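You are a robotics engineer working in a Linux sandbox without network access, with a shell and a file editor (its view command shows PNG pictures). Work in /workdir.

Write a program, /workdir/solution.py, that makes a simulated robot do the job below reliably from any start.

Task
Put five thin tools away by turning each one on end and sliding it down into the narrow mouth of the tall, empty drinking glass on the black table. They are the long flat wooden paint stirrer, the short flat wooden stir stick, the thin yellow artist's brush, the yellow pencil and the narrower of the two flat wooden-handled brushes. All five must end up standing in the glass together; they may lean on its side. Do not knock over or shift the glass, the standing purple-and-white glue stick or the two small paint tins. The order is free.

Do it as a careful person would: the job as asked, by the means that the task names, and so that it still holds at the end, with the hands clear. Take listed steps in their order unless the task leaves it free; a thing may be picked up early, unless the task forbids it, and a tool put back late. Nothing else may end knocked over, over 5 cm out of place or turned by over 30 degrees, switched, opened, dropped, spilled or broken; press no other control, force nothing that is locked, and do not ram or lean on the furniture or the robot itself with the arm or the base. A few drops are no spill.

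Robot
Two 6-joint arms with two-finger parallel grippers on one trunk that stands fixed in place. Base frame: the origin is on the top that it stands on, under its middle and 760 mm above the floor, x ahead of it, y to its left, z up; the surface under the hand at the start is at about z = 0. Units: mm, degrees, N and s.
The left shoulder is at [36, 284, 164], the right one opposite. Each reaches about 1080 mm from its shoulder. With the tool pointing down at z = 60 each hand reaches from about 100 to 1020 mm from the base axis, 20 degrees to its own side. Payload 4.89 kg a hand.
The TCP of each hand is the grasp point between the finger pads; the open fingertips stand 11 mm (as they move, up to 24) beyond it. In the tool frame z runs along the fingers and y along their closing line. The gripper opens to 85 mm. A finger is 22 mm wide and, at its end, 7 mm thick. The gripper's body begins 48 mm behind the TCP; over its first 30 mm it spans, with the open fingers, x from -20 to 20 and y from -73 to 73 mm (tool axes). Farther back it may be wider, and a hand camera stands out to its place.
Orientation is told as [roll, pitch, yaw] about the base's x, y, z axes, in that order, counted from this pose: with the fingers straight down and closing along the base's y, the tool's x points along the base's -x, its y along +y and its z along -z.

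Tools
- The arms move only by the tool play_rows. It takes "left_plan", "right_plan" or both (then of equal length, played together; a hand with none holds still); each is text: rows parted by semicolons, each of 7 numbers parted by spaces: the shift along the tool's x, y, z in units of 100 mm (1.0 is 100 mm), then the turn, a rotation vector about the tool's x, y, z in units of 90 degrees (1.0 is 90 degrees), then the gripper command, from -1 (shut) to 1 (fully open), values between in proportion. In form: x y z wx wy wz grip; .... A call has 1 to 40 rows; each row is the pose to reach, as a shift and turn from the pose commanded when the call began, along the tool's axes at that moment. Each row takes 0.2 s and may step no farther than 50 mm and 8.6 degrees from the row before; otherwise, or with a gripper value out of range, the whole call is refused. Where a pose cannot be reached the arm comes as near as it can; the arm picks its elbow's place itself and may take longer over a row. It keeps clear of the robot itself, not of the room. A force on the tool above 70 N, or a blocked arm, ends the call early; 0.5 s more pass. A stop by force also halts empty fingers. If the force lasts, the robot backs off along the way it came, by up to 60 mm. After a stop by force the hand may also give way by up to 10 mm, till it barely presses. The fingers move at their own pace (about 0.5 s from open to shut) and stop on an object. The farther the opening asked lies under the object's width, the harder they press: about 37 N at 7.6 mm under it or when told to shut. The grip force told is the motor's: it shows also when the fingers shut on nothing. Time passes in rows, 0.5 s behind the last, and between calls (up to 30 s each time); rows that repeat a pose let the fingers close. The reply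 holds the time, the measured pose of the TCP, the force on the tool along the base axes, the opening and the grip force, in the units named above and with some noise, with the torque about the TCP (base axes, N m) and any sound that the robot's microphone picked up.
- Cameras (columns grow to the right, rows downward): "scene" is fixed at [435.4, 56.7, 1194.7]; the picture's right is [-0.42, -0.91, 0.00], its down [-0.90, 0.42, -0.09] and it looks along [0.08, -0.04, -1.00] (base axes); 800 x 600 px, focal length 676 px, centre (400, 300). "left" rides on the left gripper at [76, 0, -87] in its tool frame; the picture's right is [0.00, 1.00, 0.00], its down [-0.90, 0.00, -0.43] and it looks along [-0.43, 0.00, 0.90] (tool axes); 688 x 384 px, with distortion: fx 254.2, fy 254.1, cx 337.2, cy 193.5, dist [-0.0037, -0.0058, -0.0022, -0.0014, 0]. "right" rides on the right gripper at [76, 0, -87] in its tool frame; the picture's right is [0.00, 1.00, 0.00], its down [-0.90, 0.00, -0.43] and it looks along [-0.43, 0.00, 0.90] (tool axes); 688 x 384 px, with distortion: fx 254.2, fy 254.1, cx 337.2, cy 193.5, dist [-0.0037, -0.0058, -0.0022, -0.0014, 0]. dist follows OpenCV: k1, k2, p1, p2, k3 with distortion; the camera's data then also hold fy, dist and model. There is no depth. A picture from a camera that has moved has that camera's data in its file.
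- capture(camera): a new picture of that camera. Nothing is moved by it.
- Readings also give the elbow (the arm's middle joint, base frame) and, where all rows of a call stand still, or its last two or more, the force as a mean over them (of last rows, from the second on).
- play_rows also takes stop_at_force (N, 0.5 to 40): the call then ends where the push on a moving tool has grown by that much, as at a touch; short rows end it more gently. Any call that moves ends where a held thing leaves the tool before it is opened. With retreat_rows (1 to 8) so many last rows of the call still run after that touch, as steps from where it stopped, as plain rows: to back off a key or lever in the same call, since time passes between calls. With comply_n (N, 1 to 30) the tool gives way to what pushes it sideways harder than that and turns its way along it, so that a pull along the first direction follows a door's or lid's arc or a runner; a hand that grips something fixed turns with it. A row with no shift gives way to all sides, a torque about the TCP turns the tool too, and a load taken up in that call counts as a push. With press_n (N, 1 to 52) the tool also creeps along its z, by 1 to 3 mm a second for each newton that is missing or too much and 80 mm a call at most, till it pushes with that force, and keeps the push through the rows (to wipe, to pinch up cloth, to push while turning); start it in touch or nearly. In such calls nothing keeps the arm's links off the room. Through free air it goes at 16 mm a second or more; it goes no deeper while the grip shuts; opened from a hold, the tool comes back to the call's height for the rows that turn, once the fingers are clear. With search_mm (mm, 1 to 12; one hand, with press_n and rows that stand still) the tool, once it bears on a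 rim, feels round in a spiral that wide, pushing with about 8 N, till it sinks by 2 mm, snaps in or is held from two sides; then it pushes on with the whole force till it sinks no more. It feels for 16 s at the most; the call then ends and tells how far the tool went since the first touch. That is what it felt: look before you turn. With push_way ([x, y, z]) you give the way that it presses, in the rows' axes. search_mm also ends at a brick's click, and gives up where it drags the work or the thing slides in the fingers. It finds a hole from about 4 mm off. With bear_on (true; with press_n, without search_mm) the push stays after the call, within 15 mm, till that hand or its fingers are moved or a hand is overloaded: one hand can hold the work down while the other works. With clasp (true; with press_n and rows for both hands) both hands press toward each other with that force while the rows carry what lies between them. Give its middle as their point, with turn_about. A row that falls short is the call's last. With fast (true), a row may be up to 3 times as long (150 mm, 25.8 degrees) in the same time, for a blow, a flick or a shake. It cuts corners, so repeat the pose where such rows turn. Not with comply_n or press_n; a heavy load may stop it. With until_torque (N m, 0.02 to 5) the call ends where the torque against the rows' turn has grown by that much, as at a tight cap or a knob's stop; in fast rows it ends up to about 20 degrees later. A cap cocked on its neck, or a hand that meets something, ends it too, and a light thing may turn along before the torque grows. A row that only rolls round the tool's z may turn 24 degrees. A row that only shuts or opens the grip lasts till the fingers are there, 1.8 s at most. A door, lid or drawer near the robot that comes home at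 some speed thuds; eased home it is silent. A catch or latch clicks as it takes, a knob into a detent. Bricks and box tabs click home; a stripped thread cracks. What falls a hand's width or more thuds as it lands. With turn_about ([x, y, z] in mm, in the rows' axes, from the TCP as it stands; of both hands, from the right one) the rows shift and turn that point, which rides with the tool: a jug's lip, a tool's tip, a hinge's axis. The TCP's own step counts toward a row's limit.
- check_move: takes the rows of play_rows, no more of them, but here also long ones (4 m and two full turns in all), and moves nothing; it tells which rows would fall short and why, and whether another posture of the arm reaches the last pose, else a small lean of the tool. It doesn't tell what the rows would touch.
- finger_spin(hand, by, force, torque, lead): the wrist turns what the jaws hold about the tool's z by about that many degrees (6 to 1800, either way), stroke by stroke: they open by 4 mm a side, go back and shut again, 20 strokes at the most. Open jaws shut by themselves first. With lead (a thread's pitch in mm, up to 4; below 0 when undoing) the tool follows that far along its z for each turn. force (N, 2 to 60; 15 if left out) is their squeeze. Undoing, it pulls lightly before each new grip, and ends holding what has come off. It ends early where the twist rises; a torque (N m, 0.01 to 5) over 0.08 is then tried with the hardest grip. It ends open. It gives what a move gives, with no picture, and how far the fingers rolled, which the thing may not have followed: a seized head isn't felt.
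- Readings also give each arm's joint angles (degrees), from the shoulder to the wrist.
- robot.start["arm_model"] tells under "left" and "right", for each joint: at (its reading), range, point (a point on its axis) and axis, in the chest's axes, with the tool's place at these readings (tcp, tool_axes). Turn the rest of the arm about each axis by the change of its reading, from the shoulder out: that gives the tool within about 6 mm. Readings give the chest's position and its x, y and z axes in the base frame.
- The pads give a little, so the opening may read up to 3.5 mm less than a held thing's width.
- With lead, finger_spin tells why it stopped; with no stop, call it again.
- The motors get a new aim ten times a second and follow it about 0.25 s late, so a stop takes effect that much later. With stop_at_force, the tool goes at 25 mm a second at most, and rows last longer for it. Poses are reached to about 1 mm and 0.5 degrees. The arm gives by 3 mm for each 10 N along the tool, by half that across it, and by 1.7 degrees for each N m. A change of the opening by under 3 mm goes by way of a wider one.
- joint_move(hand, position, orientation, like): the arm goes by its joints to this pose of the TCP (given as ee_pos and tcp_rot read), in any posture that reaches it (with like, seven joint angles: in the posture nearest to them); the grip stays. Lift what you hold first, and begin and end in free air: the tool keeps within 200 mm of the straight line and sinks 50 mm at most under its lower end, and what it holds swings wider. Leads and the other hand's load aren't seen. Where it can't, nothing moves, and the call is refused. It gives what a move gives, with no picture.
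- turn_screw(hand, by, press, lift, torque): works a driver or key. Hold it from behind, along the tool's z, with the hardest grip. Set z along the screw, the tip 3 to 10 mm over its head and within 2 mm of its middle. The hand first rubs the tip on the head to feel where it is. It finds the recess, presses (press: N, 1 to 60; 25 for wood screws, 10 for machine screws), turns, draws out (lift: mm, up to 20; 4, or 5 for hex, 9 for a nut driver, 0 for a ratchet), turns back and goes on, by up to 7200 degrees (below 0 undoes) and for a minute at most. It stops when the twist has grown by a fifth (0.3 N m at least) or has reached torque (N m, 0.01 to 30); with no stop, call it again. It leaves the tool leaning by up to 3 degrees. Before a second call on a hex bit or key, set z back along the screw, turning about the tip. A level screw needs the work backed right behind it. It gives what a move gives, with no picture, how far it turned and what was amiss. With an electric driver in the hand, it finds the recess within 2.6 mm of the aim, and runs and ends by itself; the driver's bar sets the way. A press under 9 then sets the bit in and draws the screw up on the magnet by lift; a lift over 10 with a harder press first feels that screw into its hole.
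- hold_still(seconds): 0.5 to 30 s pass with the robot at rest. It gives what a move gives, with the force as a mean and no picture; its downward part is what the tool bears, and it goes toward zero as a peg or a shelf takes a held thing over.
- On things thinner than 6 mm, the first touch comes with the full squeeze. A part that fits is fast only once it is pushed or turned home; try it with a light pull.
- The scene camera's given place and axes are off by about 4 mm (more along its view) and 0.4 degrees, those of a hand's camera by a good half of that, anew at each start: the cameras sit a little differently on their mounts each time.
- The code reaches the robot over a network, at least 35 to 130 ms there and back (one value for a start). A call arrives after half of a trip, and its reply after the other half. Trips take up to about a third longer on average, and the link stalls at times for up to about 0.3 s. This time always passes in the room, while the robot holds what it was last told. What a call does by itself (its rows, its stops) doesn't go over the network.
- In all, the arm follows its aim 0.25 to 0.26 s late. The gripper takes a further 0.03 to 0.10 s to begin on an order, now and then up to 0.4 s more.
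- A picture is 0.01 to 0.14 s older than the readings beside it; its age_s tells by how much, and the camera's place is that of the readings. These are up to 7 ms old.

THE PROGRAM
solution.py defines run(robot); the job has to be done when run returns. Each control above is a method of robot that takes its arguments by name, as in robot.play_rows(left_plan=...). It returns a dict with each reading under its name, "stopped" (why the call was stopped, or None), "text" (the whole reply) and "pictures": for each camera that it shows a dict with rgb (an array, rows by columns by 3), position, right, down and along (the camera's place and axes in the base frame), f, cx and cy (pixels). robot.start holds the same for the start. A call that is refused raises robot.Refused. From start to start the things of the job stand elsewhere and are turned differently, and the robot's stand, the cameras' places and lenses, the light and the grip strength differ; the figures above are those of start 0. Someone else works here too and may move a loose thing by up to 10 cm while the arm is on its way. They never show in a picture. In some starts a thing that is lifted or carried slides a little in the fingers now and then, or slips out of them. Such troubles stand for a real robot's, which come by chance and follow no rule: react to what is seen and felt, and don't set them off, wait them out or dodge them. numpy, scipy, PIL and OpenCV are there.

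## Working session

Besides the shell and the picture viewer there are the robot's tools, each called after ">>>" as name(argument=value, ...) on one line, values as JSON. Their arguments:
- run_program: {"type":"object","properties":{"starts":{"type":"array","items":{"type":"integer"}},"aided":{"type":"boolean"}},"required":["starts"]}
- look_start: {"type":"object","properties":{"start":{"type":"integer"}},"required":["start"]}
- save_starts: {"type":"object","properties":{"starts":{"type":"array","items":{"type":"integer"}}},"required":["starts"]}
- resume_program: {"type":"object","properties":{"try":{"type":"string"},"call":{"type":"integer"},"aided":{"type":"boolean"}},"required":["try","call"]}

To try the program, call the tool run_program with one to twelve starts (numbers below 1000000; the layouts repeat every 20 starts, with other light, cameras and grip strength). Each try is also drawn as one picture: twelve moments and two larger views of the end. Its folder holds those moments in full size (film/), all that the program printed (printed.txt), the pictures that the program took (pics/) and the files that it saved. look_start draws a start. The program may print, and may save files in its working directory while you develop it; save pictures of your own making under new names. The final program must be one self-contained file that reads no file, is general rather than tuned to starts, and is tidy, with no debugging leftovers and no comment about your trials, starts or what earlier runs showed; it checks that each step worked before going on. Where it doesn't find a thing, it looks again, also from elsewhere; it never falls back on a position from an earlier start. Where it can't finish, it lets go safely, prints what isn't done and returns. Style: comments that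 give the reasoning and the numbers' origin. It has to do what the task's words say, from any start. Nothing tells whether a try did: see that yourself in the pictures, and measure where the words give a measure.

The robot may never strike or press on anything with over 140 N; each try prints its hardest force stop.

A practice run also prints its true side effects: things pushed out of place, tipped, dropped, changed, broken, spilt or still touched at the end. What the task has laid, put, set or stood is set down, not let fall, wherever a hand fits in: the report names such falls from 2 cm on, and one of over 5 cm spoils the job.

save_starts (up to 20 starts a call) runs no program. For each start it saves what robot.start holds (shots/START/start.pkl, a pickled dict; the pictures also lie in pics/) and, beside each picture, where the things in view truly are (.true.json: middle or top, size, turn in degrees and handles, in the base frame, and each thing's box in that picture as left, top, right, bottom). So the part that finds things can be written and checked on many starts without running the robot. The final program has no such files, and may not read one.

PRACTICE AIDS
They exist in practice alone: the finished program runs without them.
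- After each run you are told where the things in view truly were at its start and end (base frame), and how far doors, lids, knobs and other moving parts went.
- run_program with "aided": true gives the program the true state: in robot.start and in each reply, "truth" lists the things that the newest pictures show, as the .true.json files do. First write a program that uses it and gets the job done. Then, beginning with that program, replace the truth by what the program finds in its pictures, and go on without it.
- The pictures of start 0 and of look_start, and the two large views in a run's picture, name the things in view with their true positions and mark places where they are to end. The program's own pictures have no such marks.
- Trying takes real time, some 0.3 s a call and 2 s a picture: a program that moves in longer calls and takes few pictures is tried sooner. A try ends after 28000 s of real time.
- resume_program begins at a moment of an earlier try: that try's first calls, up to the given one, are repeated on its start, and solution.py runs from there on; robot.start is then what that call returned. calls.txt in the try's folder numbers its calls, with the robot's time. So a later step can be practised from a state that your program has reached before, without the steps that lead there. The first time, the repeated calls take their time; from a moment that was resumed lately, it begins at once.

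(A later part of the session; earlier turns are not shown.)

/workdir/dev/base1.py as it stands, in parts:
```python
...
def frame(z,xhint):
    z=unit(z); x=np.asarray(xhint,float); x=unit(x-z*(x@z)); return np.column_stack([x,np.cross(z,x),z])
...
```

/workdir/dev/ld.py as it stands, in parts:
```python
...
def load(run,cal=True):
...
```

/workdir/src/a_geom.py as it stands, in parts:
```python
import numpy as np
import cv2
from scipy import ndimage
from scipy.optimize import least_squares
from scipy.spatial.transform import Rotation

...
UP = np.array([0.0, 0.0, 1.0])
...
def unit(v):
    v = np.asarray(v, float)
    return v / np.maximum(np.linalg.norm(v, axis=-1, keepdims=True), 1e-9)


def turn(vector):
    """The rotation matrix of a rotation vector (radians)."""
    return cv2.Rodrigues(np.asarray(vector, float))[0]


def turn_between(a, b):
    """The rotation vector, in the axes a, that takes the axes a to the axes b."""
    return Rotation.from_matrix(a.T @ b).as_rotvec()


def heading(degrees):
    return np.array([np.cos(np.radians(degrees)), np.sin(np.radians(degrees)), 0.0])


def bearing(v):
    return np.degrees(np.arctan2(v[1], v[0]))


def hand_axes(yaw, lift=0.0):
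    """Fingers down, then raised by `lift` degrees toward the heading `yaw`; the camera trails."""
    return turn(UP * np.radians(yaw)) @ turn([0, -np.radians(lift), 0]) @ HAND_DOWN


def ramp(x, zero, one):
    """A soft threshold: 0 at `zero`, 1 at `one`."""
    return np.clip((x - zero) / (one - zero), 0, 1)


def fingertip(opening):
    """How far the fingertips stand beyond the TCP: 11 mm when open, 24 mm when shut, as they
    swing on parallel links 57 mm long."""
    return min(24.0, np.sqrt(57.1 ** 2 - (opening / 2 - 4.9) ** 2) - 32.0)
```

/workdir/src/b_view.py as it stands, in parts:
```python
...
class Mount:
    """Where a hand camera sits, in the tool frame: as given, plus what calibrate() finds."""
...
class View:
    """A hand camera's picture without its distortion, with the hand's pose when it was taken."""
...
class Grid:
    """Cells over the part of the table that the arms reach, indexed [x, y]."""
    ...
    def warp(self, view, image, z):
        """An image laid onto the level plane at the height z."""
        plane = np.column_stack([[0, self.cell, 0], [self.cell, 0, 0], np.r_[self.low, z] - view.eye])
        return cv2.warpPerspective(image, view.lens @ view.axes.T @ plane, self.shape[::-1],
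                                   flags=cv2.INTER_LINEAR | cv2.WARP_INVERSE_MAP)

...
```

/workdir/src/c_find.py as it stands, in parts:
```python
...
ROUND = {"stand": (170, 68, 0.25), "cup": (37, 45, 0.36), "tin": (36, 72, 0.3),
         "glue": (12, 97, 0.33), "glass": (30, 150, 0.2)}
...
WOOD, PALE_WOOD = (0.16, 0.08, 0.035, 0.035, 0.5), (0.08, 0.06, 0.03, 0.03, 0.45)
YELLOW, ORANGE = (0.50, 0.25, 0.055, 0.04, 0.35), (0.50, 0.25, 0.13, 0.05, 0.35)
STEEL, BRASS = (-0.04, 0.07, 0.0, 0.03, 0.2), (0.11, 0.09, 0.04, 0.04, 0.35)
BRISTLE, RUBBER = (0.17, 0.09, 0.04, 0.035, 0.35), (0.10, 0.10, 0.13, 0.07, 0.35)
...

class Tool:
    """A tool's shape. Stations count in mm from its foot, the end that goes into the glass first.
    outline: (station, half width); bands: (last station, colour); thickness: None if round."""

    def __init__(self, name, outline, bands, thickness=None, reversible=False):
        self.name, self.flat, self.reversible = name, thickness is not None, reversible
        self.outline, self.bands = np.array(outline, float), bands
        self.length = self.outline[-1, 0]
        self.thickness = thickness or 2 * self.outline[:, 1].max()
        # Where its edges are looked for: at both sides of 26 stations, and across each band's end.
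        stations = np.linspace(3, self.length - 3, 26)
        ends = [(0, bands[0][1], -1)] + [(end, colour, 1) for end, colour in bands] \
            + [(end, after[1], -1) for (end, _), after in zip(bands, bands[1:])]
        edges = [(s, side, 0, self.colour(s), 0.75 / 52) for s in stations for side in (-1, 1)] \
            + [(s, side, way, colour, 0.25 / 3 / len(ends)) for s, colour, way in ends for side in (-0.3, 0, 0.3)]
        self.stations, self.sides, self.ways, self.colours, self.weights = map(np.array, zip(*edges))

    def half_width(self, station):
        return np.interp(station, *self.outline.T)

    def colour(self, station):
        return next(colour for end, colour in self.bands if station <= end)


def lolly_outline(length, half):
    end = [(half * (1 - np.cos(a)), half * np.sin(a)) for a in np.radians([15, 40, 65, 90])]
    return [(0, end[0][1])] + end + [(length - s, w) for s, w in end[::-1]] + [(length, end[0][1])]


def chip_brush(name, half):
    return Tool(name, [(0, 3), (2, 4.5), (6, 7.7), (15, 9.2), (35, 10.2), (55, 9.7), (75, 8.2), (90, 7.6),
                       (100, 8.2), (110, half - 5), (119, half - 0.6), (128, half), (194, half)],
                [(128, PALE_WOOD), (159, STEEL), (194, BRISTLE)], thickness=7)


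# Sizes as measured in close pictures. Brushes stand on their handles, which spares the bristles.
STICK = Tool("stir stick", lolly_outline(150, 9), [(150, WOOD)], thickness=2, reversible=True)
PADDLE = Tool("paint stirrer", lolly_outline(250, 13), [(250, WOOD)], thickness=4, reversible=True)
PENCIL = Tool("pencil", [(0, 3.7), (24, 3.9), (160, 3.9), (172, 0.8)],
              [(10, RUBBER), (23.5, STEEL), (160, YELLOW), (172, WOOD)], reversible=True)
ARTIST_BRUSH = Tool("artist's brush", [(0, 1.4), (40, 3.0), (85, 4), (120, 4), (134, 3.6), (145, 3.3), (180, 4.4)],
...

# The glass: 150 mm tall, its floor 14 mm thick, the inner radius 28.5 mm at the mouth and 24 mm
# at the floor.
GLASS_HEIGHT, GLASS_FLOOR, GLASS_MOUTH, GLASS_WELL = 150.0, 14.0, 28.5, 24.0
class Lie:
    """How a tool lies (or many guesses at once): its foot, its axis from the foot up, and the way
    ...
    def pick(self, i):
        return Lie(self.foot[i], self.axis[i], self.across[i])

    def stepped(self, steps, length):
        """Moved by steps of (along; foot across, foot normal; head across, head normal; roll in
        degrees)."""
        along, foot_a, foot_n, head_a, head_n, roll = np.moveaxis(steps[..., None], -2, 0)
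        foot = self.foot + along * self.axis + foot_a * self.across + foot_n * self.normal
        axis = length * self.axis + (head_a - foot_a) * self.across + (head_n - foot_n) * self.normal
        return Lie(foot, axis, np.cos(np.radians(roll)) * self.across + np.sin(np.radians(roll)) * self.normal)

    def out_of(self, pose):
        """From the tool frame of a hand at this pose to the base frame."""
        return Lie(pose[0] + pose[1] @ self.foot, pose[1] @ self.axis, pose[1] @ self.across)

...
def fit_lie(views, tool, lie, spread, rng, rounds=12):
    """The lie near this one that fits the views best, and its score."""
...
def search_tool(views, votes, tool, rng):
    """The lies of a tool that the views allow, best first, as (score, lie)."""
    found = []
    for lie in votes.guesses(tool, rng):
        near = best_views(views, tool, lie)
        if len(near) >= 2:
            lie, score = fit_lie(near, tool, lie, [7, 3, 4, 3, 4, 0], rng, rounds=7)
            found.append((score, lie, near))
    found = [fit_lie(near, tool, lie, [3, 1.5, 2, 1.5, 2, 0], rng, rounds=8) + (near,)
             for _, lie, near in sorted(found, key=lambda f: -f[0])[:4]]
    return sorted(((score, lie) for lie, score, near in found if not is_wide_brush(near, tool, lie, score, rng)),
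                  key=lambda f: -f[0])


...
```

View /workdir/pics/m.png

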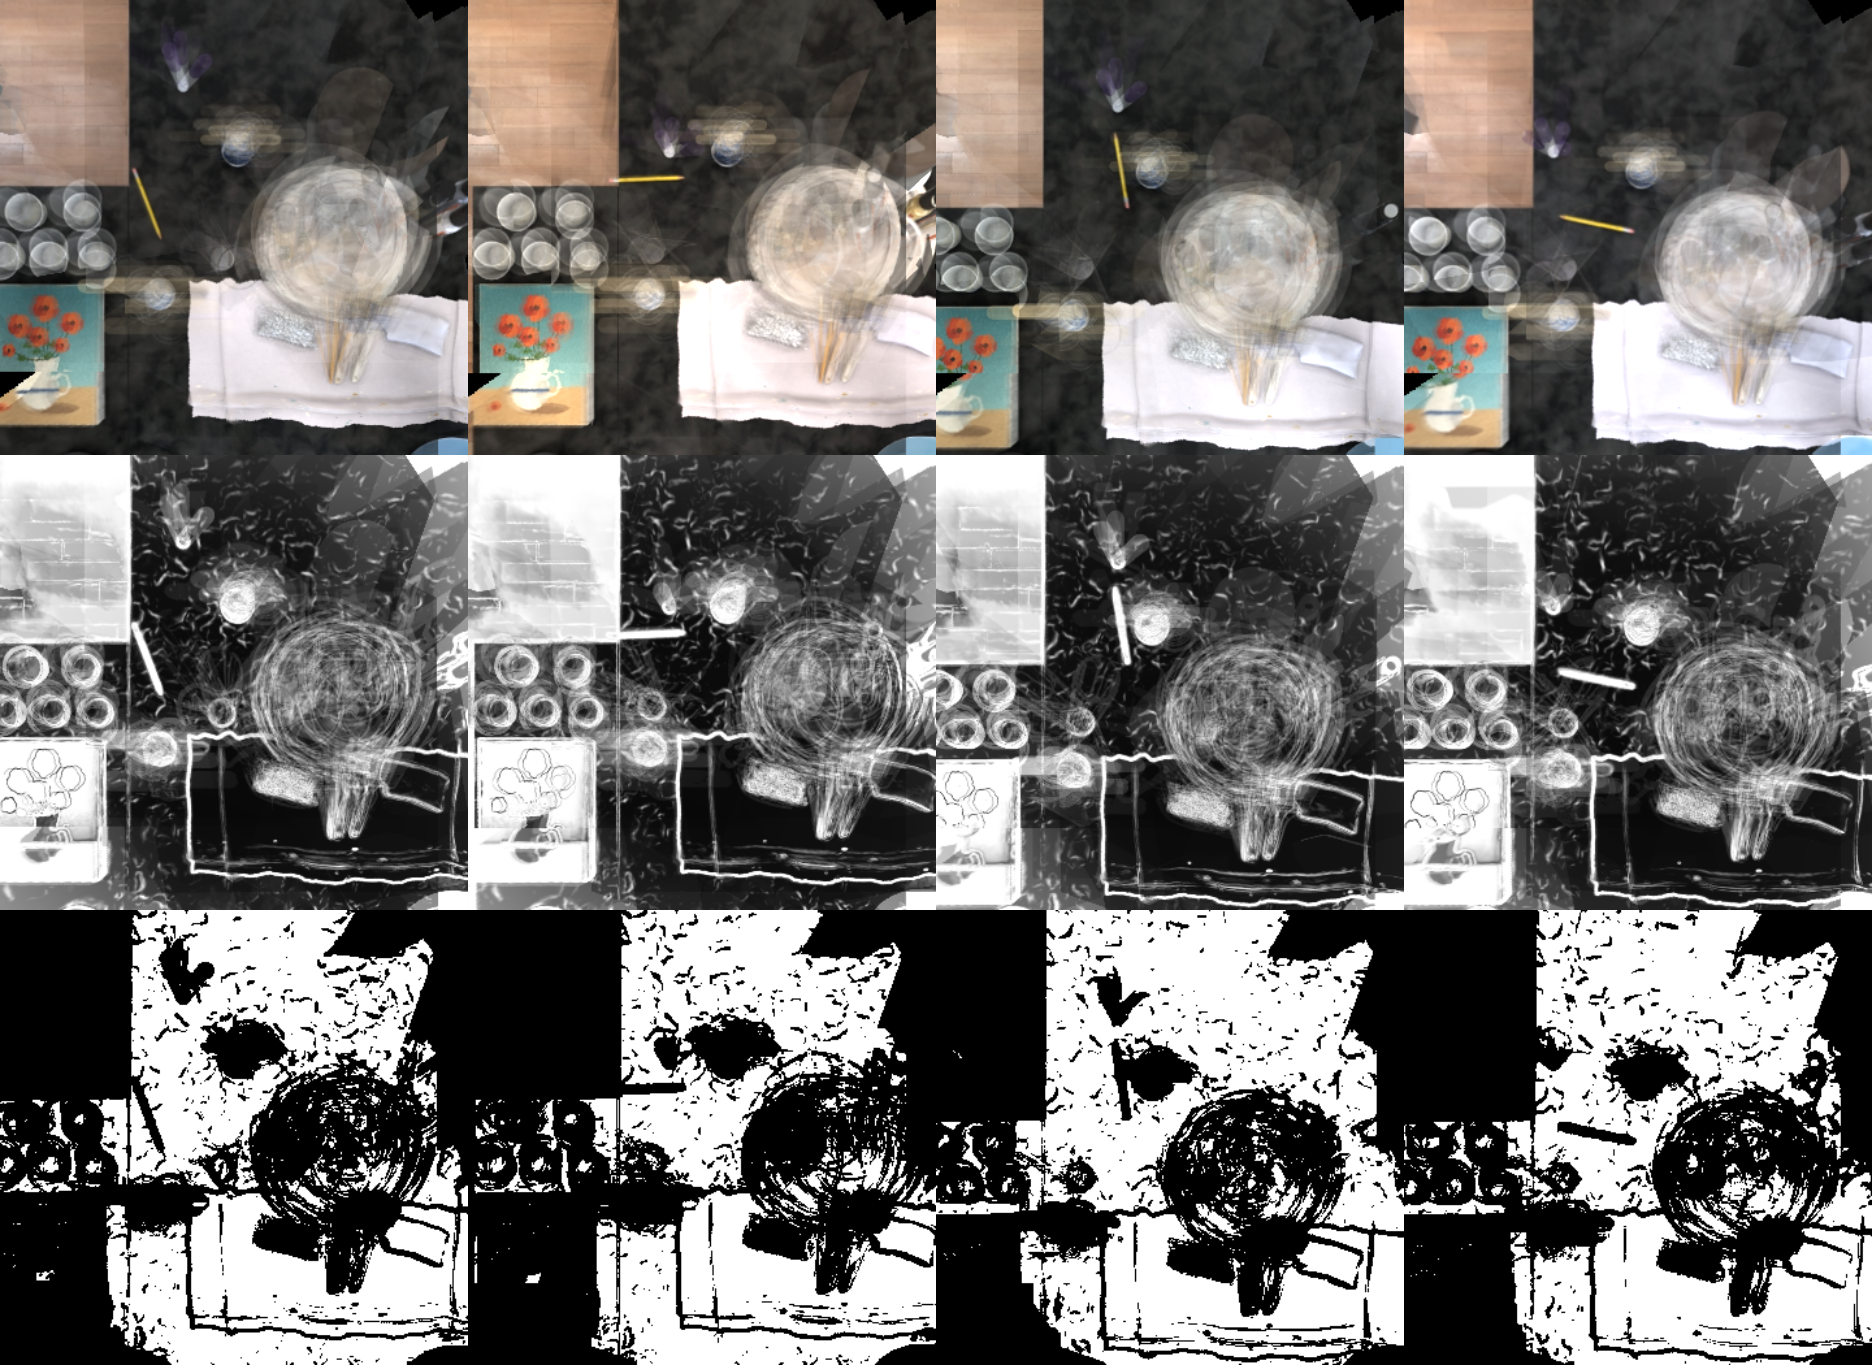

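```bash
cd /workdir && cat > src/d_arm.py <<'E'
# ---------------------------------------------------------------- the arms

def angle_about(axis, a, b):
    """The turn about an axis that takes the direction a to b (radians)."""
    return np.arctan2(axis @ np.cross(a, b), a @ b - (a @ axis) * (b @ axis))


def shifted(pose, shift):
    return pose[0] + shift, pose[1]


def blend(a, b, share):
    return a[0] + share * (b[0] - a[0]), a[1] @ turn(share * turn_between(a[1], b[1]))


class Chain:
    """One arm's six joints, from the start's arm model. The shoulder, the elbow and the first
    wrist joint turn about parallel axes, which gives the joints of a pose in closed form."""

    USED = [0, 1, 3, 4, 5, 6]       # the model lists seven joints; the third is fixed

    def __init__(self, start, side):
        model = start["arm_model"][side]
        chest = np.array(start["chest axes"], float)
        self.home = np.radians(model["at"])[self.USED]
        self.limits = np.radians(model["range"])[self.USED] + np.radians([6, -6])
        self.points = np.array(model["point"])[self.USED] @ chest + start["chest position"]
        self.axes = unit(np.array(model["axis"])[self.USED] @ chest)
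        self.home_pose = read_pose(start, side)
        self.hand_length = (self.home_pose[0] - self.points[4]) @ self.home_pose[1][:, 2]

    def forward(self, joints):
        """The hand's pose, and the arm's corners from the elbow to the wrist's middle."""
        axes, shift, points = np.eye(3), np.zeros(3), []
        for point, axis, angle in zip(self.points, self.axes, joints - self.home):
            points.append(axes @ point + shift)
            axes = axes @ turn(axis * angle)
            shift = points[-1] - axes @ point
        pose = axes @ self.home_pose[0] + shift, axes @ self.home_pose[1]
        return pose, np.array(points[2:5] + [pose[0] - self.hand_length * pose[1][:, 2]])

    def inverse(self, pose):
        """The joints for a pose in the start's posture, or None where it is out of reach or the
        wrist comes within 20 degrees of folding flat, where small moves take large turns."""
        base, shoulder, elbow, wrist = self.points[:4]
        swivel, hinge, _, _, tilt, roll = self.axes
        home, middle = [p - self.hand_length * axes[:, 2] - base for p, axes in (self.home_pose, pose)]
        offset = home @ hinge / np.linalg.norm(middle[:2])
        if abs(offset) > 0.9:
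            return None
        aside = np.sign(angle_about(swivel, hinge, home)) * np.arccos(offset)
        swivelled = angle_about(swivel, turn(swivel * aside) @ hinge, middle)
        middle, axes = turn(-swivel * swivelled) @ middle, turn(-swivel * swivelled) @ pose[1]
        x_home, _, z_home = self.home_pose[1].T
        pitched = angle_about(hinge, np.cross(hinge, z_home), np.cross(hinge, axes[:, 2]))
        reach = middle + turn(hinge * pitched) @ (wrist - base - home) + base - shoulder
        upper, fore, reach = [v - hinge * (v @ hinge) for v in (elbow - shoulder, wrist - elbow, reach)]
        bend = (reach @ reach - upper @ upper - fore @ fore) / (2 * np.linalg.norm(upper) * np.linalg.norm(fore))
        if abs(bend) > 0.97 or abs(axes[:, 2] @ hinge) > np.cos(np.radians(20)):
            return None
        bent_home = angle_about(hinge, upper, fore)
        bent = np.sign(bent_home) * np.arccos(bend) - bent_home
        raised = angle_about(hinge, upper + turn(hinge * bent) @ fore, reach)
        axes = turn(-hinge * pitched) @ axes
        tilted = angle_about(tilt, z_home, axes[:, 2])
        rolled = angle_about(roll, x_home, turn(-tilt * tilted) @ axes[:, 0])
        signs = np.r_[1, np.sign(self.axes[1:4] @ hinge), 1, 1]
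        joints = self.home + signs * [swivelled, raised, bent, pitched - raised - bent, tilted, rolled]
        centres = self.limits.mean(1)
        joints = centres + (joints - centres + np.pi) % (2 * np.pi) - np.pi
        return joints if np.all((joints > self.limits[:, 0]) & (joints < self.limits[:, 1])) else None


def read_pose(reply, side):
    return (np.array(reply[side + "_ee_pos"], float),
            Rotation.from_euler("xyz", reply[side + "_tcp_rot"], degrees=True).as_matrix() @ HAND_DOWN)


class Setback(Exception):
    """A step did not work; the tool in question gets another try."""


class Arm:
    """Moves one arm and keeps its latest readings. While it holds a tool, `held` is that tool
    and its lie in the tool frame."""

    def __init__(self, robot, side):
        self.robot, self.side = robot, side
        self.chain, self.mount = Chain(robot.start, side), Mount()
        self.asked, self.held = 85.0, None
        self._note(robot.start)

    def _note(self, reply):
        self.pose = read_pose(reply, self.side)
        self.joints = np.radians(reply[self.side + "_joint angles"])[Chain.USED]
        self.opening = float(reply[self.side + "_opening"])
        self.force = np.array(reply[self.side + "_ft_force"], float)

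    def play(self, poses, **options):
        """Goes through poses, a row each. Tells whether it was stopped."""
        for first in range(0, len(poses), 40):
            place, axes = self.pose
            rows = [np.r_[(p - place) @ axes / 100, turn_between(axes, r) * 2 / np.pi, self.asked / 42.5 - 1]
                    for p, r in poses[first:first + 40]]
            plan = "; ".join(" ".join(f"{value:.5f}" for value in row) for row in rows)
            reply = self.robot.play_rows(**{self.side + "_plan": plan}, **options)
            self._note(reply)
            if reply["stopped"]:
                return True
        return False

    def follow(self, paths):
        """Goes along paths, each a function from 0..1 to a pose, easing into and out of each.
        Rows stay within 42 mm and 7 degrees, a little under what play_rows allows."""
        poses = []
        for path in paths:
            probes = [path(share) for share in np.linspace(0, 1, 21)]
            pace = max(max(np.linalg.norm(a[0] - b[0]) / 42, np.linalg.norm(turn_between(a[1], b[1])) / np.radians(7))
                       for a, b in zip(probes, probes[1:]))
            shares = np.linspace(0, 1, int(1.5 * 20 * pace) + 2)[1:]      # easing peaks at 1.5 times the mean
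            poses += [path(s * s * (3 - 2 * s)) for s in shares]
        if self.play(poses + poses[-1:]):
            raise Setback(f"the {self.side} arm was stopped on its way")

    def line(self, *poses):
        """Straight lines through poses."""
        self.follow([lambda s, a=a, b=b: blend(a, b, s) for a, b in zip((self.pose,) + poses, poses)])

    def swing(self, corners, goal):
        """To a pose through sets of joint angles, all joints turning evenly between them."""
        corners = [self.joints] + corners
        poses = [self.pose] + [self.chain.forward(joints)[0] for joints in corners[1:-1]] + [goal]

        def leg(i):
            # The model is off by up to 1 mm; blending that out makes each leg end where it should.
            model = [self.chain.forward(joints)[0] for joints in corners[i:i + 2]]
            misses = [(p[0] - m[0], m[1].T @ p[1]) for p, m in zip(poses[i:], model)]

            def path(share):
                place, axes = self.chain.forward(corners[i] + share * (corners[i + 1] - corners[i]))[0]
                shift, twist = blend(*misses, share)
                return place + shift, axes @ twist
            return path

        self.follow([leg(i) for i in range(len(corners) - 1)])

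    def settle(self, pose):
        """A long move ends up to 3 mm off; short ones after it bring that down to half a mm."""
        for _ in range(4):
            if np.linalg.norm(pose[0] - self.pose[0]) < 0.5 \
                    and np.linalg.norm(turn_between(self.pose[1], pose[1])) < np.radians(0.3):
                break
            self.line(pose)

    def feel(self, pose, force, step):
        """Toward a pose in rows of `step` mm, until a touch of `force` N. Tells whether it touched."""
        count = int(np.linalg.norm(pose[0] - self.pose[0]) / step) + 1
        return self.play([blend(self.pose, pose, (i + 1) / count) for i in range(count)], stop_at_force=force)

    def grip(self, opening):
        self.asked = float(np.clip(opening, 0, 85))
        self.play([self.pose] * 3)

    def look(self):
        picture = self.robot.capture(camera=self.side)["pictures"][self.side]
        return View(picture, self.pose, self.opening, self.mount)

    def eye_pose(self, eye, yaw, lift):
        """The hand's pose that puts its camera at `eye`."""
        axes = hand_axes(yaw, lift)
        return np.asarray(eye, float) - axes @ self.mount.place, axes


E
cat > /tmp/t2.py <<'E'
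exec(open('/workdir/dev/ld.py').read())
rng=np.random.default_rng(0)
for s in (0,5,11):
  st=pickle.load(open(f'/workdir/shots/{s}/start.pkl','rb'))
  for side in ('left','right'):
    c=Chain(st,side); E=[];n=0; t=time.time()
    for i in range(300):
        q=np.radians([rng.uniform(-60,80),rng.uniform(-30,60),rng.uniform(30,140),rng.uniform(0,240),rng.uniform(25,155),rng.uniform(-165,165)])
        p=c.forward(q)[0]; j=c.inverse(p)
        if j is None: n+=1; continue
        p2=c.forward(j)[0]
        E.append([np.degrees(np.abs(j-q).max()),np.linalg.norm(p2[0]-p[0])])
    print(s,side,n,np.percentile(E,[50,90,100],axis=0).T,(time.time()-t)/300,c.hand_length)
E
python3 /tmp/t2.py
```

```text
0 left 8 [[  0.06   0.12 272.79]
 [  0.24   0.35   0.41]] 0.001296695868174235 242.20000000000005
0 right 12 [[ 0.06  0.13 77.26]
 [ 0.28  0.4   0.44]] 0.0010016115506490072 242.069102949653
5 left 14 [[ 0.04  0.1  77.78]
 [ 0.15  0.25  0.28]] 0.0010215226809183757 241.99999999999994
5 right 18 [[ 0.03  0.07 94.08]
 [ 0.24  0.36  0.39]] 0.0016585501035054524 242.09999999999997
11 left 10 [[  0.09   0.16 126.41]
 [  0.5    0.71   0.77]] 0.001798556645711263 241.89999999999998
11 right 12 [[ 0.07  0.16 88.89]
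 [ 0.23  0.36  0.43]] 0.0014783191680908204 241.69999999999993
```

```bash
cd /workdir && python3 - <<'E'
import re
s=open('src/c_find.py').read()
a=s.index('class Tool:'); b=s.index('# The glass: 150 mm tall')
s=s[:a]+'''class Tool:
    """A tool's shape. Stations count in mm from its foot, the end that goes into the glass first.
    outline: (station, half width); bands: (last station, colour); solid: the stations that may be
    gripped; thickness: None if round. `upended` is the same tool counted from its other end."""

    def __init__(self, name, outline, bands, solid, thickness=None, reversible=False, upended=None):
        self.name, self.solid, self.flat = name, solid, thickness is not None
        self.outline, self.bands = np.array(outline, float), bands
        self.length = length = self.outline[-1, 0]
        self.thickness = thickness or 2 * self.outline[:, 1].max()
        self.may_stand = reversible or upended is None
        self.upended = upended or Tool(
            name, [(length - s, w) for s, w in outline[::-1]],
            [(length - s, colour) for s, (_, colour) in zip([0] + [end for end, _ in bands], bands)][::-1],
            (length - solid[1], length - solid[0]), thickness, reversible, self)
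        # Where its edges are looked for: at both sides of 26 stations, and across each band's end.
        stations = np.linspace(3, length - 3, 26)
        ends = [(0, bands[0][1], -1)] + [(end, colour, 1) for end, colour in bands] \\
            + [(end, after[1], -1) for (end, _), after in zip(bands, bands[1:])]
        edges = [(s, side, 0, self.colour(s), 0.75 / 52) for s in stations for side in (-1, 1)] \\
            + [(s, side, way, colour, 0.25 / 3 / len(ends)) for s, colour, way in ends for side in (-0.3, 0, 0.3)]
        self.stations, self.sides, self.ways, self.colours, self.weights = map(np.array, zip(*edges))

    def half_width(self, station):
        return np.interp(station, *self.outline.T)

    def colour(self, station):
        return next(colour for end, colour in self.bands if station <= end)

    def balls(self, lie):
        """Its body as rows of x, y, z and radius: along the axis and, if flat, along both edges."""
        stations = np.linspace(2, self.length - 2, int(self.length / 3))
        half = self.half_width(stations)
        radius = np.minimum(half, self.thickness / 2)
        return np.vstack([np.c_[lie.at(stations) + side * (half - radius)[:, None] * lie.across, radius]
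                          for side in ((-1, -0.4, 0.4, 1) if self.flat else (0,))])


def lolly_outline(length, half):
    end = [(half * (1 - np.cos(a)), half * np.sin(a)) for a in np.radians([15, 40, 65, 90])]
    return [(0, end[0][1])] + end + [(length - s, w) for s, w in end[::-1]] + [(length, end[0][1])]


def chip_brush(name, half):
    return Tool(name, [(0, 3), (2, 4.5), (6, 7.7), (15, 9.2), (35, 10.2), (55, 9.7), (75, 8.2), (90, 7.6),
                       (100, 8.2), (110, half - 5), (119, half - 0.6), (128, half), (194, half)],
                [(128, PALE_WOOD), (159, STEEL), (194, BRISTLE)], (10, 159), thickness=7)


# Sizes as measured in close pictures. Brushes stand on their handles, which spares the bristles.
STICK = Tool("stir stick", lolly_outline(150, 9), [(150, WOOD)], (6, 144), thickness=2, reversible=True)
PADDLE = Tool("paint stirrer", lolly_outline(250, 13), [(250, WOOD)], (10, 240), thickness=4, reversible=True)
PENCIL = Tool("pencil", [(0, 3.7), (24, 3.9), (160, 3.9), (172, 0.8)],
              [(10, RUBBER), (23.5, STEEL), (160, YELLOW), (172, WOOD)], (6, 160), reversible=True)
ARTIST_BRUSH = Tool("artist's brush", [(0, 1.4), (40, 3.0), (85, 4), (120, 4), (134, 3.6), (145, 3.3), (180, 4.4)],
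                    [(134, ORANGE), (168, BRASS), (180, BRASS)], (50, 168))
NARROW_BRUSH, WIDE_BRUSH = chip_brush("narrow brush", 15), chip_brush("wide brush", 20)

'''+s[b:]
s=s.replace('''    def stepped(self, steps, length):''','''    def upended(self, length):
        return Lie(self.at(length), -self.axis, -self.across)

    def stepped(self, steps, length):''')
a=s.index('    return sorted(((score, lie) for lie, score, near in found if not is_wide_brush')
s=s[:a]+'''    return sorted(((score, lie) for lie, score, near in found if not is_other_brush(near, tool, lie, score, rng)),
                  key=lambda f: -f[0])


def is_other_brush(views, tool, lie, score, rng):
    """The two flat brushes differ only in the width of the head."""
    other = {NARROW_BRUSH: WIDE_BRUSH, WIDE_BRUSH: NARROW_BRUSH}.get(tool)
    return other is not None and fit_lie(views, other, lie, [2, 1, 1, 2, 1, 0], rng, rounds=7)[1] > score


def rested(tool, lie):
    """Pictures tell heights to about 3 mm, so a tool that seems that near the table lies on it."""
    ends = lie.at([0, tool.length])
    if ends[:, 2].max() < tool.thickness / 2 + 5:
        ends[:, 2] = tool.thickness / 2
    return Lie(ends[0], ends[1] - ends[0])


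def clutter_map(views):
    """A grid, and for each cell how far from plain table or cloth it looks (0 to 1): edges and
    colour count, and so does being unseen."""
    grid = Grid(3)
    clutter, weights = 0.3, 0.3
    for view in views:
        colours = view.colours(1.2)
        slope = np.hypot(*[cv2.Sobel(colours[..., 0], cv2.CV_32F, x, 1 - x) for x in (0, 1)]) / 8
        marked = np.maximum(ramp(slope, 0.008, 0.02), ramp(np.hypot(colours[..., 1], colours[..., 2]), 0.06, 0.12))
        weight = grid.weight(view, 0)
        clutter, weights = clutter + weight * grid.warp(view, marked.astype(np.float32), 0), weights + weight
    return grid, ndimage.gaussian_filter(clutter / weights, 3)


'''
open('src/c_find.py','w').write(s)
E
cat > src/e_plan.py <<'E'
# ---------------------------------------------------------------- keeping clear, and planning

def cylinder_balls(xy, radius, height, lowest=0.0):
    """The side and top of an upright cylinder as balls (rows of x, y, z and radius)."""
    size = min(radius, 8.0)
    rings = [(radius - size, z, 12) for z in np.arange(height - 2 * size, lowest, -12)] \
        + [(r, height - size, 14) for r in np.arange(radius - 2 * size, 0, -14)] + [(radius - size, height - size, 5)]
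    return np.array([(xy[0] + r * np.cos(a), xy[1] + r * np.sin(a), z, size) for r, z, pitch in rings
                     for a in np.linspace(0, 2 * np.pi, int(2 * np.pi * r / pitch) + 1, endpoint=False)])


def hand_boxes(opening):
    """The hand as boxes in the tool frame, mirrored in y: (x, y, z) of the low and high corner.
    The first two are a finger's thin end and its holder; the others are 3 mm too large."""
    half, tip = opening / 2, fingertip(opening)
    return np.array([[(-11, half, tip - 10), (11, half + 7, tip)],
                     [(-11, half, tip - 38), (11, half + 15, tip - 10)],
                     [(-23, 0, -38), (23, half + 40, tip - 38)],                # the fingers' links
                     [(-23, 0, -80), (23, 66 + half / 4, -38)],
                     [(-45, 0, -150), (45, 48, -68)],                           # the body
                     [(40, 0, -130), (106, 28, -72)]], float)                   # the camera


def arm_balls(pose, corners):
    """The forearm and the wrist's three housings: 45 mm in radius, and 62 at the joints."""
    flange = pose[0] - 160 * pose[1][:, 2]
    ends = np.vstack([corners, flange])
    links = [np.linspace(a, b, n) for a, b, n in zip(ends, ends[1:], (9, 3, 3, 3))]
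    return np.vstack([np.c_[np.vstack(links), np.full(18, 45)], np.c_[corners, np.full(4, 62)]])


def ball_gap(a, b):
    return float(np.min(cdist(a[:, :3], b[:, :3]) - a[:, 3:] - b[:, 3], initial=999))


class Room:
    """What is known to be where. `lying` and `inside` (the glass) map names to (tool, lie)."""

    def __init__(self, arms):
        self.arms = arms
        self.round = {kind: [] for kind in ROUND}
        self.glass = None
        self.lying, self.inside = {}, {}

    def obstacles(self, arm, but=None):
        """Everything that an arm must keep clear of, as balls: but for one tool, by its name."""
        parts = [cylinder_balls(xy, ROUND[kind][0] + 2, ROUND[kind][1] + 1)
                 for kind in ("stand", "cup", "tin", "glue") for xy in self.round[kind]]
        # The jar, tub and bottles on the stand reach 132 mm from its middle and are up to 192 mm high.
        parts += [cylinder_balls(xy, 132, 195, 68) for xy in self.round["stand"]]
        if self.glass is not None:
            parts.append(cylinder_balls(self.glass, 32, GLASS_HEIGHT))
        parts += [tool.balls(lie) for name, (tool, lie) in {**self.lying, **self.inside}.items() if name != but]
        for other in self.arms:
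            if other is not arm:
                hand = np.array([(0, -40, -5, 32), (0, 40, -5, 32), (0, -35, -55, 45), (0, 35, -55, 45),
                                 (0, 0, -110, 50), (75, 0, -100, 42)], float)
                parts += [arm_balls(other.pose, other.chain.forward(other.joints)[1]),
                          np.c_[other.pose[0] + hand[:, :3] @ other.pose[1].T, hand[:, 3]]]
                if other.held:
                    parts.append(other.held[0].balls(other.held[1].out_of(other.pose)))
        return np.vstack(parts)


def gaps(arm, joints, opening, obstacles, pose=None):
    """How far the fingers' ends, and how far the rest of the arm, are from the nearest obstacle.
    Flat things are not mapped (canvas, rag, beads: up to 25 mm), so the hand's body stays above
    that, and the arm above the 45 mm of a cup that may have been overlooked."""
    model_pose, corners = arm.chain.forward(joints)
    place, axes = pose or model_pose
    boxes, links = hand_boxes(opening), arm_balls(model_pose, corners)
    near = obstacles[np.abs(obstacles[:, :3] - place).max(1) < 260]
    local = (near[:, None, :3] - place) @ axes
    local[..., 1] = np.abs(local[..., 1])
    apart = np.linalg.norm(np.maximum(np.maximum(boxes[:, 0] - local, local - boxes[:, 1]), 0), axis=2) - near[:, 3:]
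    apart = apart.min(0, initial=999)
    down = axes[2] * [1, 0, 1]
    lowest = place[2] + np.minimum(boxes[:, 0] * down, boxes[:, 1] * down).sum(1) - boxes[:, 1, 1] * abs(axes[2, 1])
    return apart[:2].min(), min(apart[2:].min(), lowest[2:].min() - 12, lowest[4:].min() - 25,
                                ball_gap(links, obstacles), np.min(links[:, 2] - links[:, 3]) - 45)


def pose_gaps(arm, pose, opening, obstacles):
    """As gaps(), for a pose; far below zero if the arm does not reach it."""
    joints = arm.chain.inverse(pose)
    return (-99, -99) if joints is None else gaps(arm, joints, opening, obstacles, pose)


def plan_route(room, arm, goal):
    """Sets of joint angles that lead to a pose with 20 mm to spare, or with as much as its two ends
    have. The least detour upward from either end is taken."""
    obstacles, opening = room.obstacles(arm), max(arm.opening, arm.asked)

    def gap(joints):
        pose = arm.chain.forward(joints)[0]
        least = min(*gaps(arm, joints, opening, obstacles), pose[0][2] - 25)
        if arm.held:
            balls = arm.held[0].balls(arm.held[1].out_of(pose))[::5]
            least = min(least, ball_gap(balls, obstacles), balls[:, 2].min() - 10)
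        return least

    def is_clear(a, b, wanted):
        count = int(np.abs(a - b).max() / np.radians(2)) + 2
        return all(gap(joints) > wanted for joints in np.linspace(a, b, count))

    end = arm.chain.inverse(goal)
    if end is not None:
        rises = (0, 50, 110, 190, 290)
        for first, last in sorted(((a, b) for a in rises for b in rises), key=sum):
            up = arm.chain.inverse(shifted(arm.pose, first * UP)) if first else arm.joints
            over = arm.chain.inverse(shifted(goal, last * UP))
            if up is not None and over is not None and is_clear(up, over, 20) \
                    and is_clear(arm.joints, up, min(20, gap(arm.joints)) - 3) \
                    and is_clear(over, end, min(20, gap(end)) - 3):
                return [up] * bool(first) + [over] + [end] * bool(last)
    raise Setback(f"the {arm.side} arm has no clear way")


def looking_pose(room, arm, target, away, yaw, lift=0.0, roll=0.0):
    """A pose whose camera has a point well above the fingers in its picture (18 degrees off their
    direction), from `away` mm or as much farther, or turned as little, as it takes to keep clear."""
    obstacles = room.obstacles(arm)
    for swerve, share in ((0, 1), (0, 0.5), (40, 1), (-40, 1), (90, 0.5), (-90, 0.5), (180, 0.5)):
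        axes = turn(heading(yaw + swerve) * np.radians(roll * share)) @ hand_axes(yaw + swerve, lift * share)
        for more in (0, 40, 80, 140):
            pose = target - axes @ (arm.mount.place + (away + more) * np.array([-0.31, 0, 0.95])), axes
            if min(pose_gaps(arm, pose, 85, obstacles)) > 25:
                return pose
    raise Setback(f"the {arm.side} camera has no place to look from")


# With a tool standing on the glass's floor, the fingers are 3 mm above the rim at this station.
RIM_STATION = GLASS_HEIGHT - GLASS_FLOOR + 3
# A tool that cannot be held that high is let go at most this far above the floor.
MOST_DROP = 17.0


class Grasp:
    """The fingers close across a tool's width and meet its axis at `slant` degrees, the hand
    leaning toward its upper end and the camera toward its foot. The fingertips' deeper corner
    lies `depth` mm under the axis at `station`; `play` is the gap at either side before closing."""

    def __init__(self, tool, lie, slant, station, depth, play):
        self.tool, self.lie, self.slant, self.station, self.play = tool, lie, slant, station, play
        # The fingertips stay half a mm above the table.
        height = (lie.at(station)[2] - 0.5) / lie.normal[2]
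        self.depth, self.on_table = min(depth, height), height < depth
        sine, cosine = np.sin(np.radians(slant)), np.cos(np.radians(slant))
        # The other corner of the 22 mm wide fingertip is the lowest point once the tool is upright.
        self.drop = max(0.0, RIM_STATION - (station - 22 * sine))
        # The stations that the pads cover, where a flat tool's whole edge counts.
        under = self.depth + tool.flat * tool.thickness / 2
        first = station - min(under * sine / max(cosine, 1e-6), 22 / sine - under * cosine / sine)
        last = station + under * cosine / sine
        self.cover = min(last, tool.solid[1]) - max(first, tool.solid[0])
        self.width = 2 * tool.half_width(np.linspace(first, last, 9)).max()
        self.opening = self.width + 2 * play
        x, z = cosine * lie.normal - sine * lie.axis, -sine * lie.normal - cosine * lie.axis
        corner = lie.at(station) - self.depth * lie.normal
        self.pose = corner + 11 * x - fingertip(self.width) * z, np.column_stack([x, np.cross(z, x), z])

    def at(self, lie):
        """The same grasp for a slightly different lie."""
        return Grasp(self.tool, lie, self.slant, self.station, self.depth + self.on_table, self.play)

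    def above(self, height):
        return shifted(self.pose, height * self.lie.normal)


def plan_grasp(room, arm, tool, lie, for_glass):
    """The best grasp, or None. For the glass it takes an upper end, at a slant that has the hand
    pointing 14 to 35 degrees down at the mouth, since a level hand would bring the wrist near the
    table. Otherwise it is a grasp near the middle, to carry the tool to where there is room."""
    options = []
    for way_up, its_lie in ((tool, lie), (tool.upended, lie.upended(tool.length))):
        if for_glass:
            top = way_up.solid[1]
            slants, stations = (55, 62, 69, 76), top + np.array([10, 6, 2, -2, -6, -12]) * way_up.may_stand
        else:
            slants, stations = (90, 75, 60), np.arange(way_up.solid[0] + 22, way_up.solid[1], 6)
        for slant, station, depth, play in product(slants, stations, (3.5, 6, 10), (6, 4, 2.7, 1.8)):
            grasp = Grasp(way_up, its_lie, slant, station, depth, play)
            # The costs count like mm of missing clearance.
            cost = 0.3 * max(0, 13 - grasp.cover) + 0.3 * (6 - play) + 0.2 * max(0, 6 - grasp.depth)
            if for_glass:
                cost += 0.12 * grasp.drop + 0.03 * abs(slant - 62) + 0.02 * abs(station - top)
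            else:
                cost += 0.02 * (90 - slant) + 0.03 * abs(station - 11 - tool.length / 2)
            if grasp.cover > 4 and (not for_glass or way_up.may_stand and grasp.drop <= MOST_DROP):
                options.append((cost, grasp))
    obstacles = room.obstacles(arm, but=tool.name)
    best_cost, best = np.inf, None
    for cost, grasp in sorted(options, key=lambda option: option[0]):
        for height in (0, 15, 40):
            if cost >= best_cost:
                break
            fingers, rest = pose_gaps(arm, grasp.above(height), grasp.opening, obstacles)
            cost += np.inf if fingers < 1.2 or rest < 0 else max(0, 4 - fingers) + 0.05 * max(0, 25 - rest)
        if cost < best_cost:
            best_cost, best = cost, grasp
    return best


def carrying_pose(in_hand, lie):
    """The hand's pose that brings a held tool to a lie."""
    axes = np.column_stack([lie.axis, lie.across, lie.normal]) @ np.vstack([in_hand.axis, in_hand.across, in_hand.normal])
    return lie.foot - axes @ in_hand.foot, axes


def plan_lay_down(room, arm, clutter):
    """A lie for the held tool on plain table or cloth, near by, where it can be taken for the glass."""
    (tool, in_hand), (grid, marks) = arm.held, clutter
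    now = in_hand.out_of(arm.pose)
    middles = np.c_[grid.xy[::6, ::6].reshape(-1, 2), np.full(grid.xy[::6, ::6].size // 2, tool.thickness / 2)]
    options = []
    for swerve in range(-180, 180, 20):
        axis = heading(bearing(now.axis) + swerve)
        # 15 mm beyond either end and 30 mm to either side, for the fingers.
        patch = np.array([s * axis + t * np.cross(UP, axis) for t in (-30, -10, 10, 30)
                          for s in np.linspace(-1, 1, 15) * (tool.length / 2 + 15)])
        cells = ((middles[:, None] + patch)[..., :2] - grid.low) / grid.cell
        worst = ndimage.map_coordinates(marks, np.moveaxis(cells, -1, 0), order=0, cval=1).max(1)
        costs = np.linalg.norm(middles - now.at(tool.length / 2), axis=1) + abs(swerve) + 1500 * np.maximum(worst, 0.12)
        options += [(costs[i], Lie(middles[i] - axis * tool.length / 2, axis)) for i in np.flatnonzero(worst < 0.35)]
    obstacles = room.obstacles(arm)
    for _, lie in sorted(options, key=lambda option: option[0]):
        if ball_gap(tool.balls(lie)[::5], obstacles) > 35 \
                and pose_gaps(arm, carrying_pose(in_hand, lie), arm.opening + 12, obstacles)[1] > 5 \
                and plan_grasp(room, arm, tool, lie, for_glass=True):
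            return lie
    raise Setback("there is no free place to lay it down")


# The hand comes at the glass on this heading: from its own side, and away from the stand.
APPROACH = -30.0
# The order of the work, and where each tool's axis is to meet the glass's floor and the level of
# its rim, in mm (ahead, to the left) of its middle as the hand sees it. Each leans toward its own
# part of the wall and leaves the near side free for the next; short before long, so that no tool
# already standing is in the fingers' way.
SLOTS = {STICK: ((13, 0), (22, 0)), NARROW_BRUSH: ((4, 0), (14, 0)), ARTIST_BRUSH: ((-4, -13), (1, -21)),
         PENCIL: ((-4, 14), (1, 21)), PADDLE: ((-12, 0), (-17, 0))}


def plan_way_in(room, arm, slot, blocked, rng):
    """The lie on the glass's floor that the held tool can reach by sliding along its own axis, as
    near its slot as the others allow, and away from lies that proved `blocked`. Also tells how
    far above that lie the fingers have to stop."""
    tool, in_hand = arm.held
    count = 3000
    spread = rng.uniform(0, 1, (count, 1, 1)) ** 2
    spread[0] = 0
    aside = spread * rng.normal(0, 14, (count, 2, 2))
    swerve = np.round(spread[:, 0, 0] * rng.normal(0, 3, count)).clip(-5, 5) * 15
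    to_base = turn(UP * np.radians(APPROACH))[:2, :2]
    ends = np.dstack([room.glass + (np.array(slot) + aside) @ to_base.T,
                      np.tile([GLASS_FLOOR, GLASS_HEIGHT], (count, 1))])
    lies = Lie(ends[:, 0], ends[:, 1] - ends[:, 0], heading(APPROACH + swerve - 90).T)

    def half_width(stations):
        """Of the room that it sweeps: all that is lower on the tool passes each station."""
        return np.interp(stations, tool.outline[:, 0], np.maximum.accumulate(tool.outline[:, 1]))

    # The wall must not be touched at all: 0.5 N at the rim would begin to tip the glass.
    stations = np.array([1, 14, 70, GLASS_HEIGHT - GLASS_FLOOR])
    half = half_width(stations)
    radius = np.minimum(half, tool.thickness / 2)
    wall = np.interp(stations, [0, stations[-1]], [GLASS_WELL, GLASS_MOUTH]) - radius
    to_wall = np.min([wall - np.linalg.norm((lies.at(stations) + side * (half - radius)[:, None]
                                             * lies.across[:, None])[..., :2] - room.glass, axis=2)
                      for side in (-1, 1)], axis=(0, 2))
    to_others = np.full(count, 9.0)
    for other, lie in room.inside.values():
        balls = other.balls(lie)[::2]
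        along, across, normal = [way @ balls[:, :3].T - np.sum(way * lies.foot, 1, keepdims=True)
                                 for way in (lies.axis, lies.across, lies.normal)]
        half = half_width(along)
        radius = np.minimum(half, tool.thickness / 2)
        apart = np.hypot(np.maximum(np.abs(across) - half + radius, 0), normal) - radius - balls[:, 3]
        to_others = np.minimum(to_others, apart.min(1))
    costs = 0.1 * np.linalg.norm(aside, axis=2).sum(1) + 0.02 * np.abs(swerve) \
        + 1.5 * np.maximum(0, 3 - to_wall) + np.maximum(0, 2.5 - to_others) + np.where(to_wall < 1.5, np.inf, 0)
    for lie in blocked:
        costs += 0.5 * np.maximum(0, 14 - np.linalg.norm(lie.at([0, stations[-1]]) - ends, axis=2).sum(1))

    obstacles = room.obstacles(arm)
    best_cost, best = np.inf, None
    for i in np.argsort(costs)[:300]:
        if costs[i] >= best_cost:
            break
        lie = lies.pick(i)
        pose = carrying_pose(in_hand, lie)
        tips = pose[0] + np.array([(x, 0, fingertip(arm.opening)) for x in (-11, 11)]) @ pose[1].T
        drop = max(0.0, GLASS_HEIGHT + 3 - tips[:, 2].min())
        fingers, rest = np.min([pose_gaps(arm, shifted(pose, (drop + rise) * lie.axis), arm.opening + 7, obstacles)
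                                for rise in (0, 20, 150)], axis=0)
        cost = costs[i] + 0.7 * max(0, 2 - fingers) + 0.3 * max(0, 5 - rest)
        if rest > -3 and drop < MOST_DROP + 2 and cost < best_cost:
            best_cost, best = cost, (lie, drop)
    if best is None:
        raise Setback("it cannot be brought into the glass as it is held")
    LOG('way in', round(best_cost, 1), 'ab', (best[0].at([0, 136])[:, :2] - room.glass) @ to_base, 'drop', round(best[1], 1), 'az', round(bearing(-best[0].normal)))  #D
    return best


E
python3 - <<'E'
s=open('/workdir/src/a_geom.py').read()
s=s.replace('import numpy as np\nimport cv2\n','from itertools import product\n\nimport cv2\nimport numpy as np\n').replace('from scipy.spatial.transform','from scipy.spatial.distance import cdist\nfrom scipy.spatial.transform')
s=s.replace('''    return np.array([np.cos(np.radians(degrees)), np.sin(np.radians(degrees)), 0.0])''','''    return np.array([np.cos(np.radians(degrees)), np.sin(np.radians(degrees)), 0.0 * degrees])''')
open('/workdir/src/a_geom.py','w').write(s)
E
```

```text
(no output)
```

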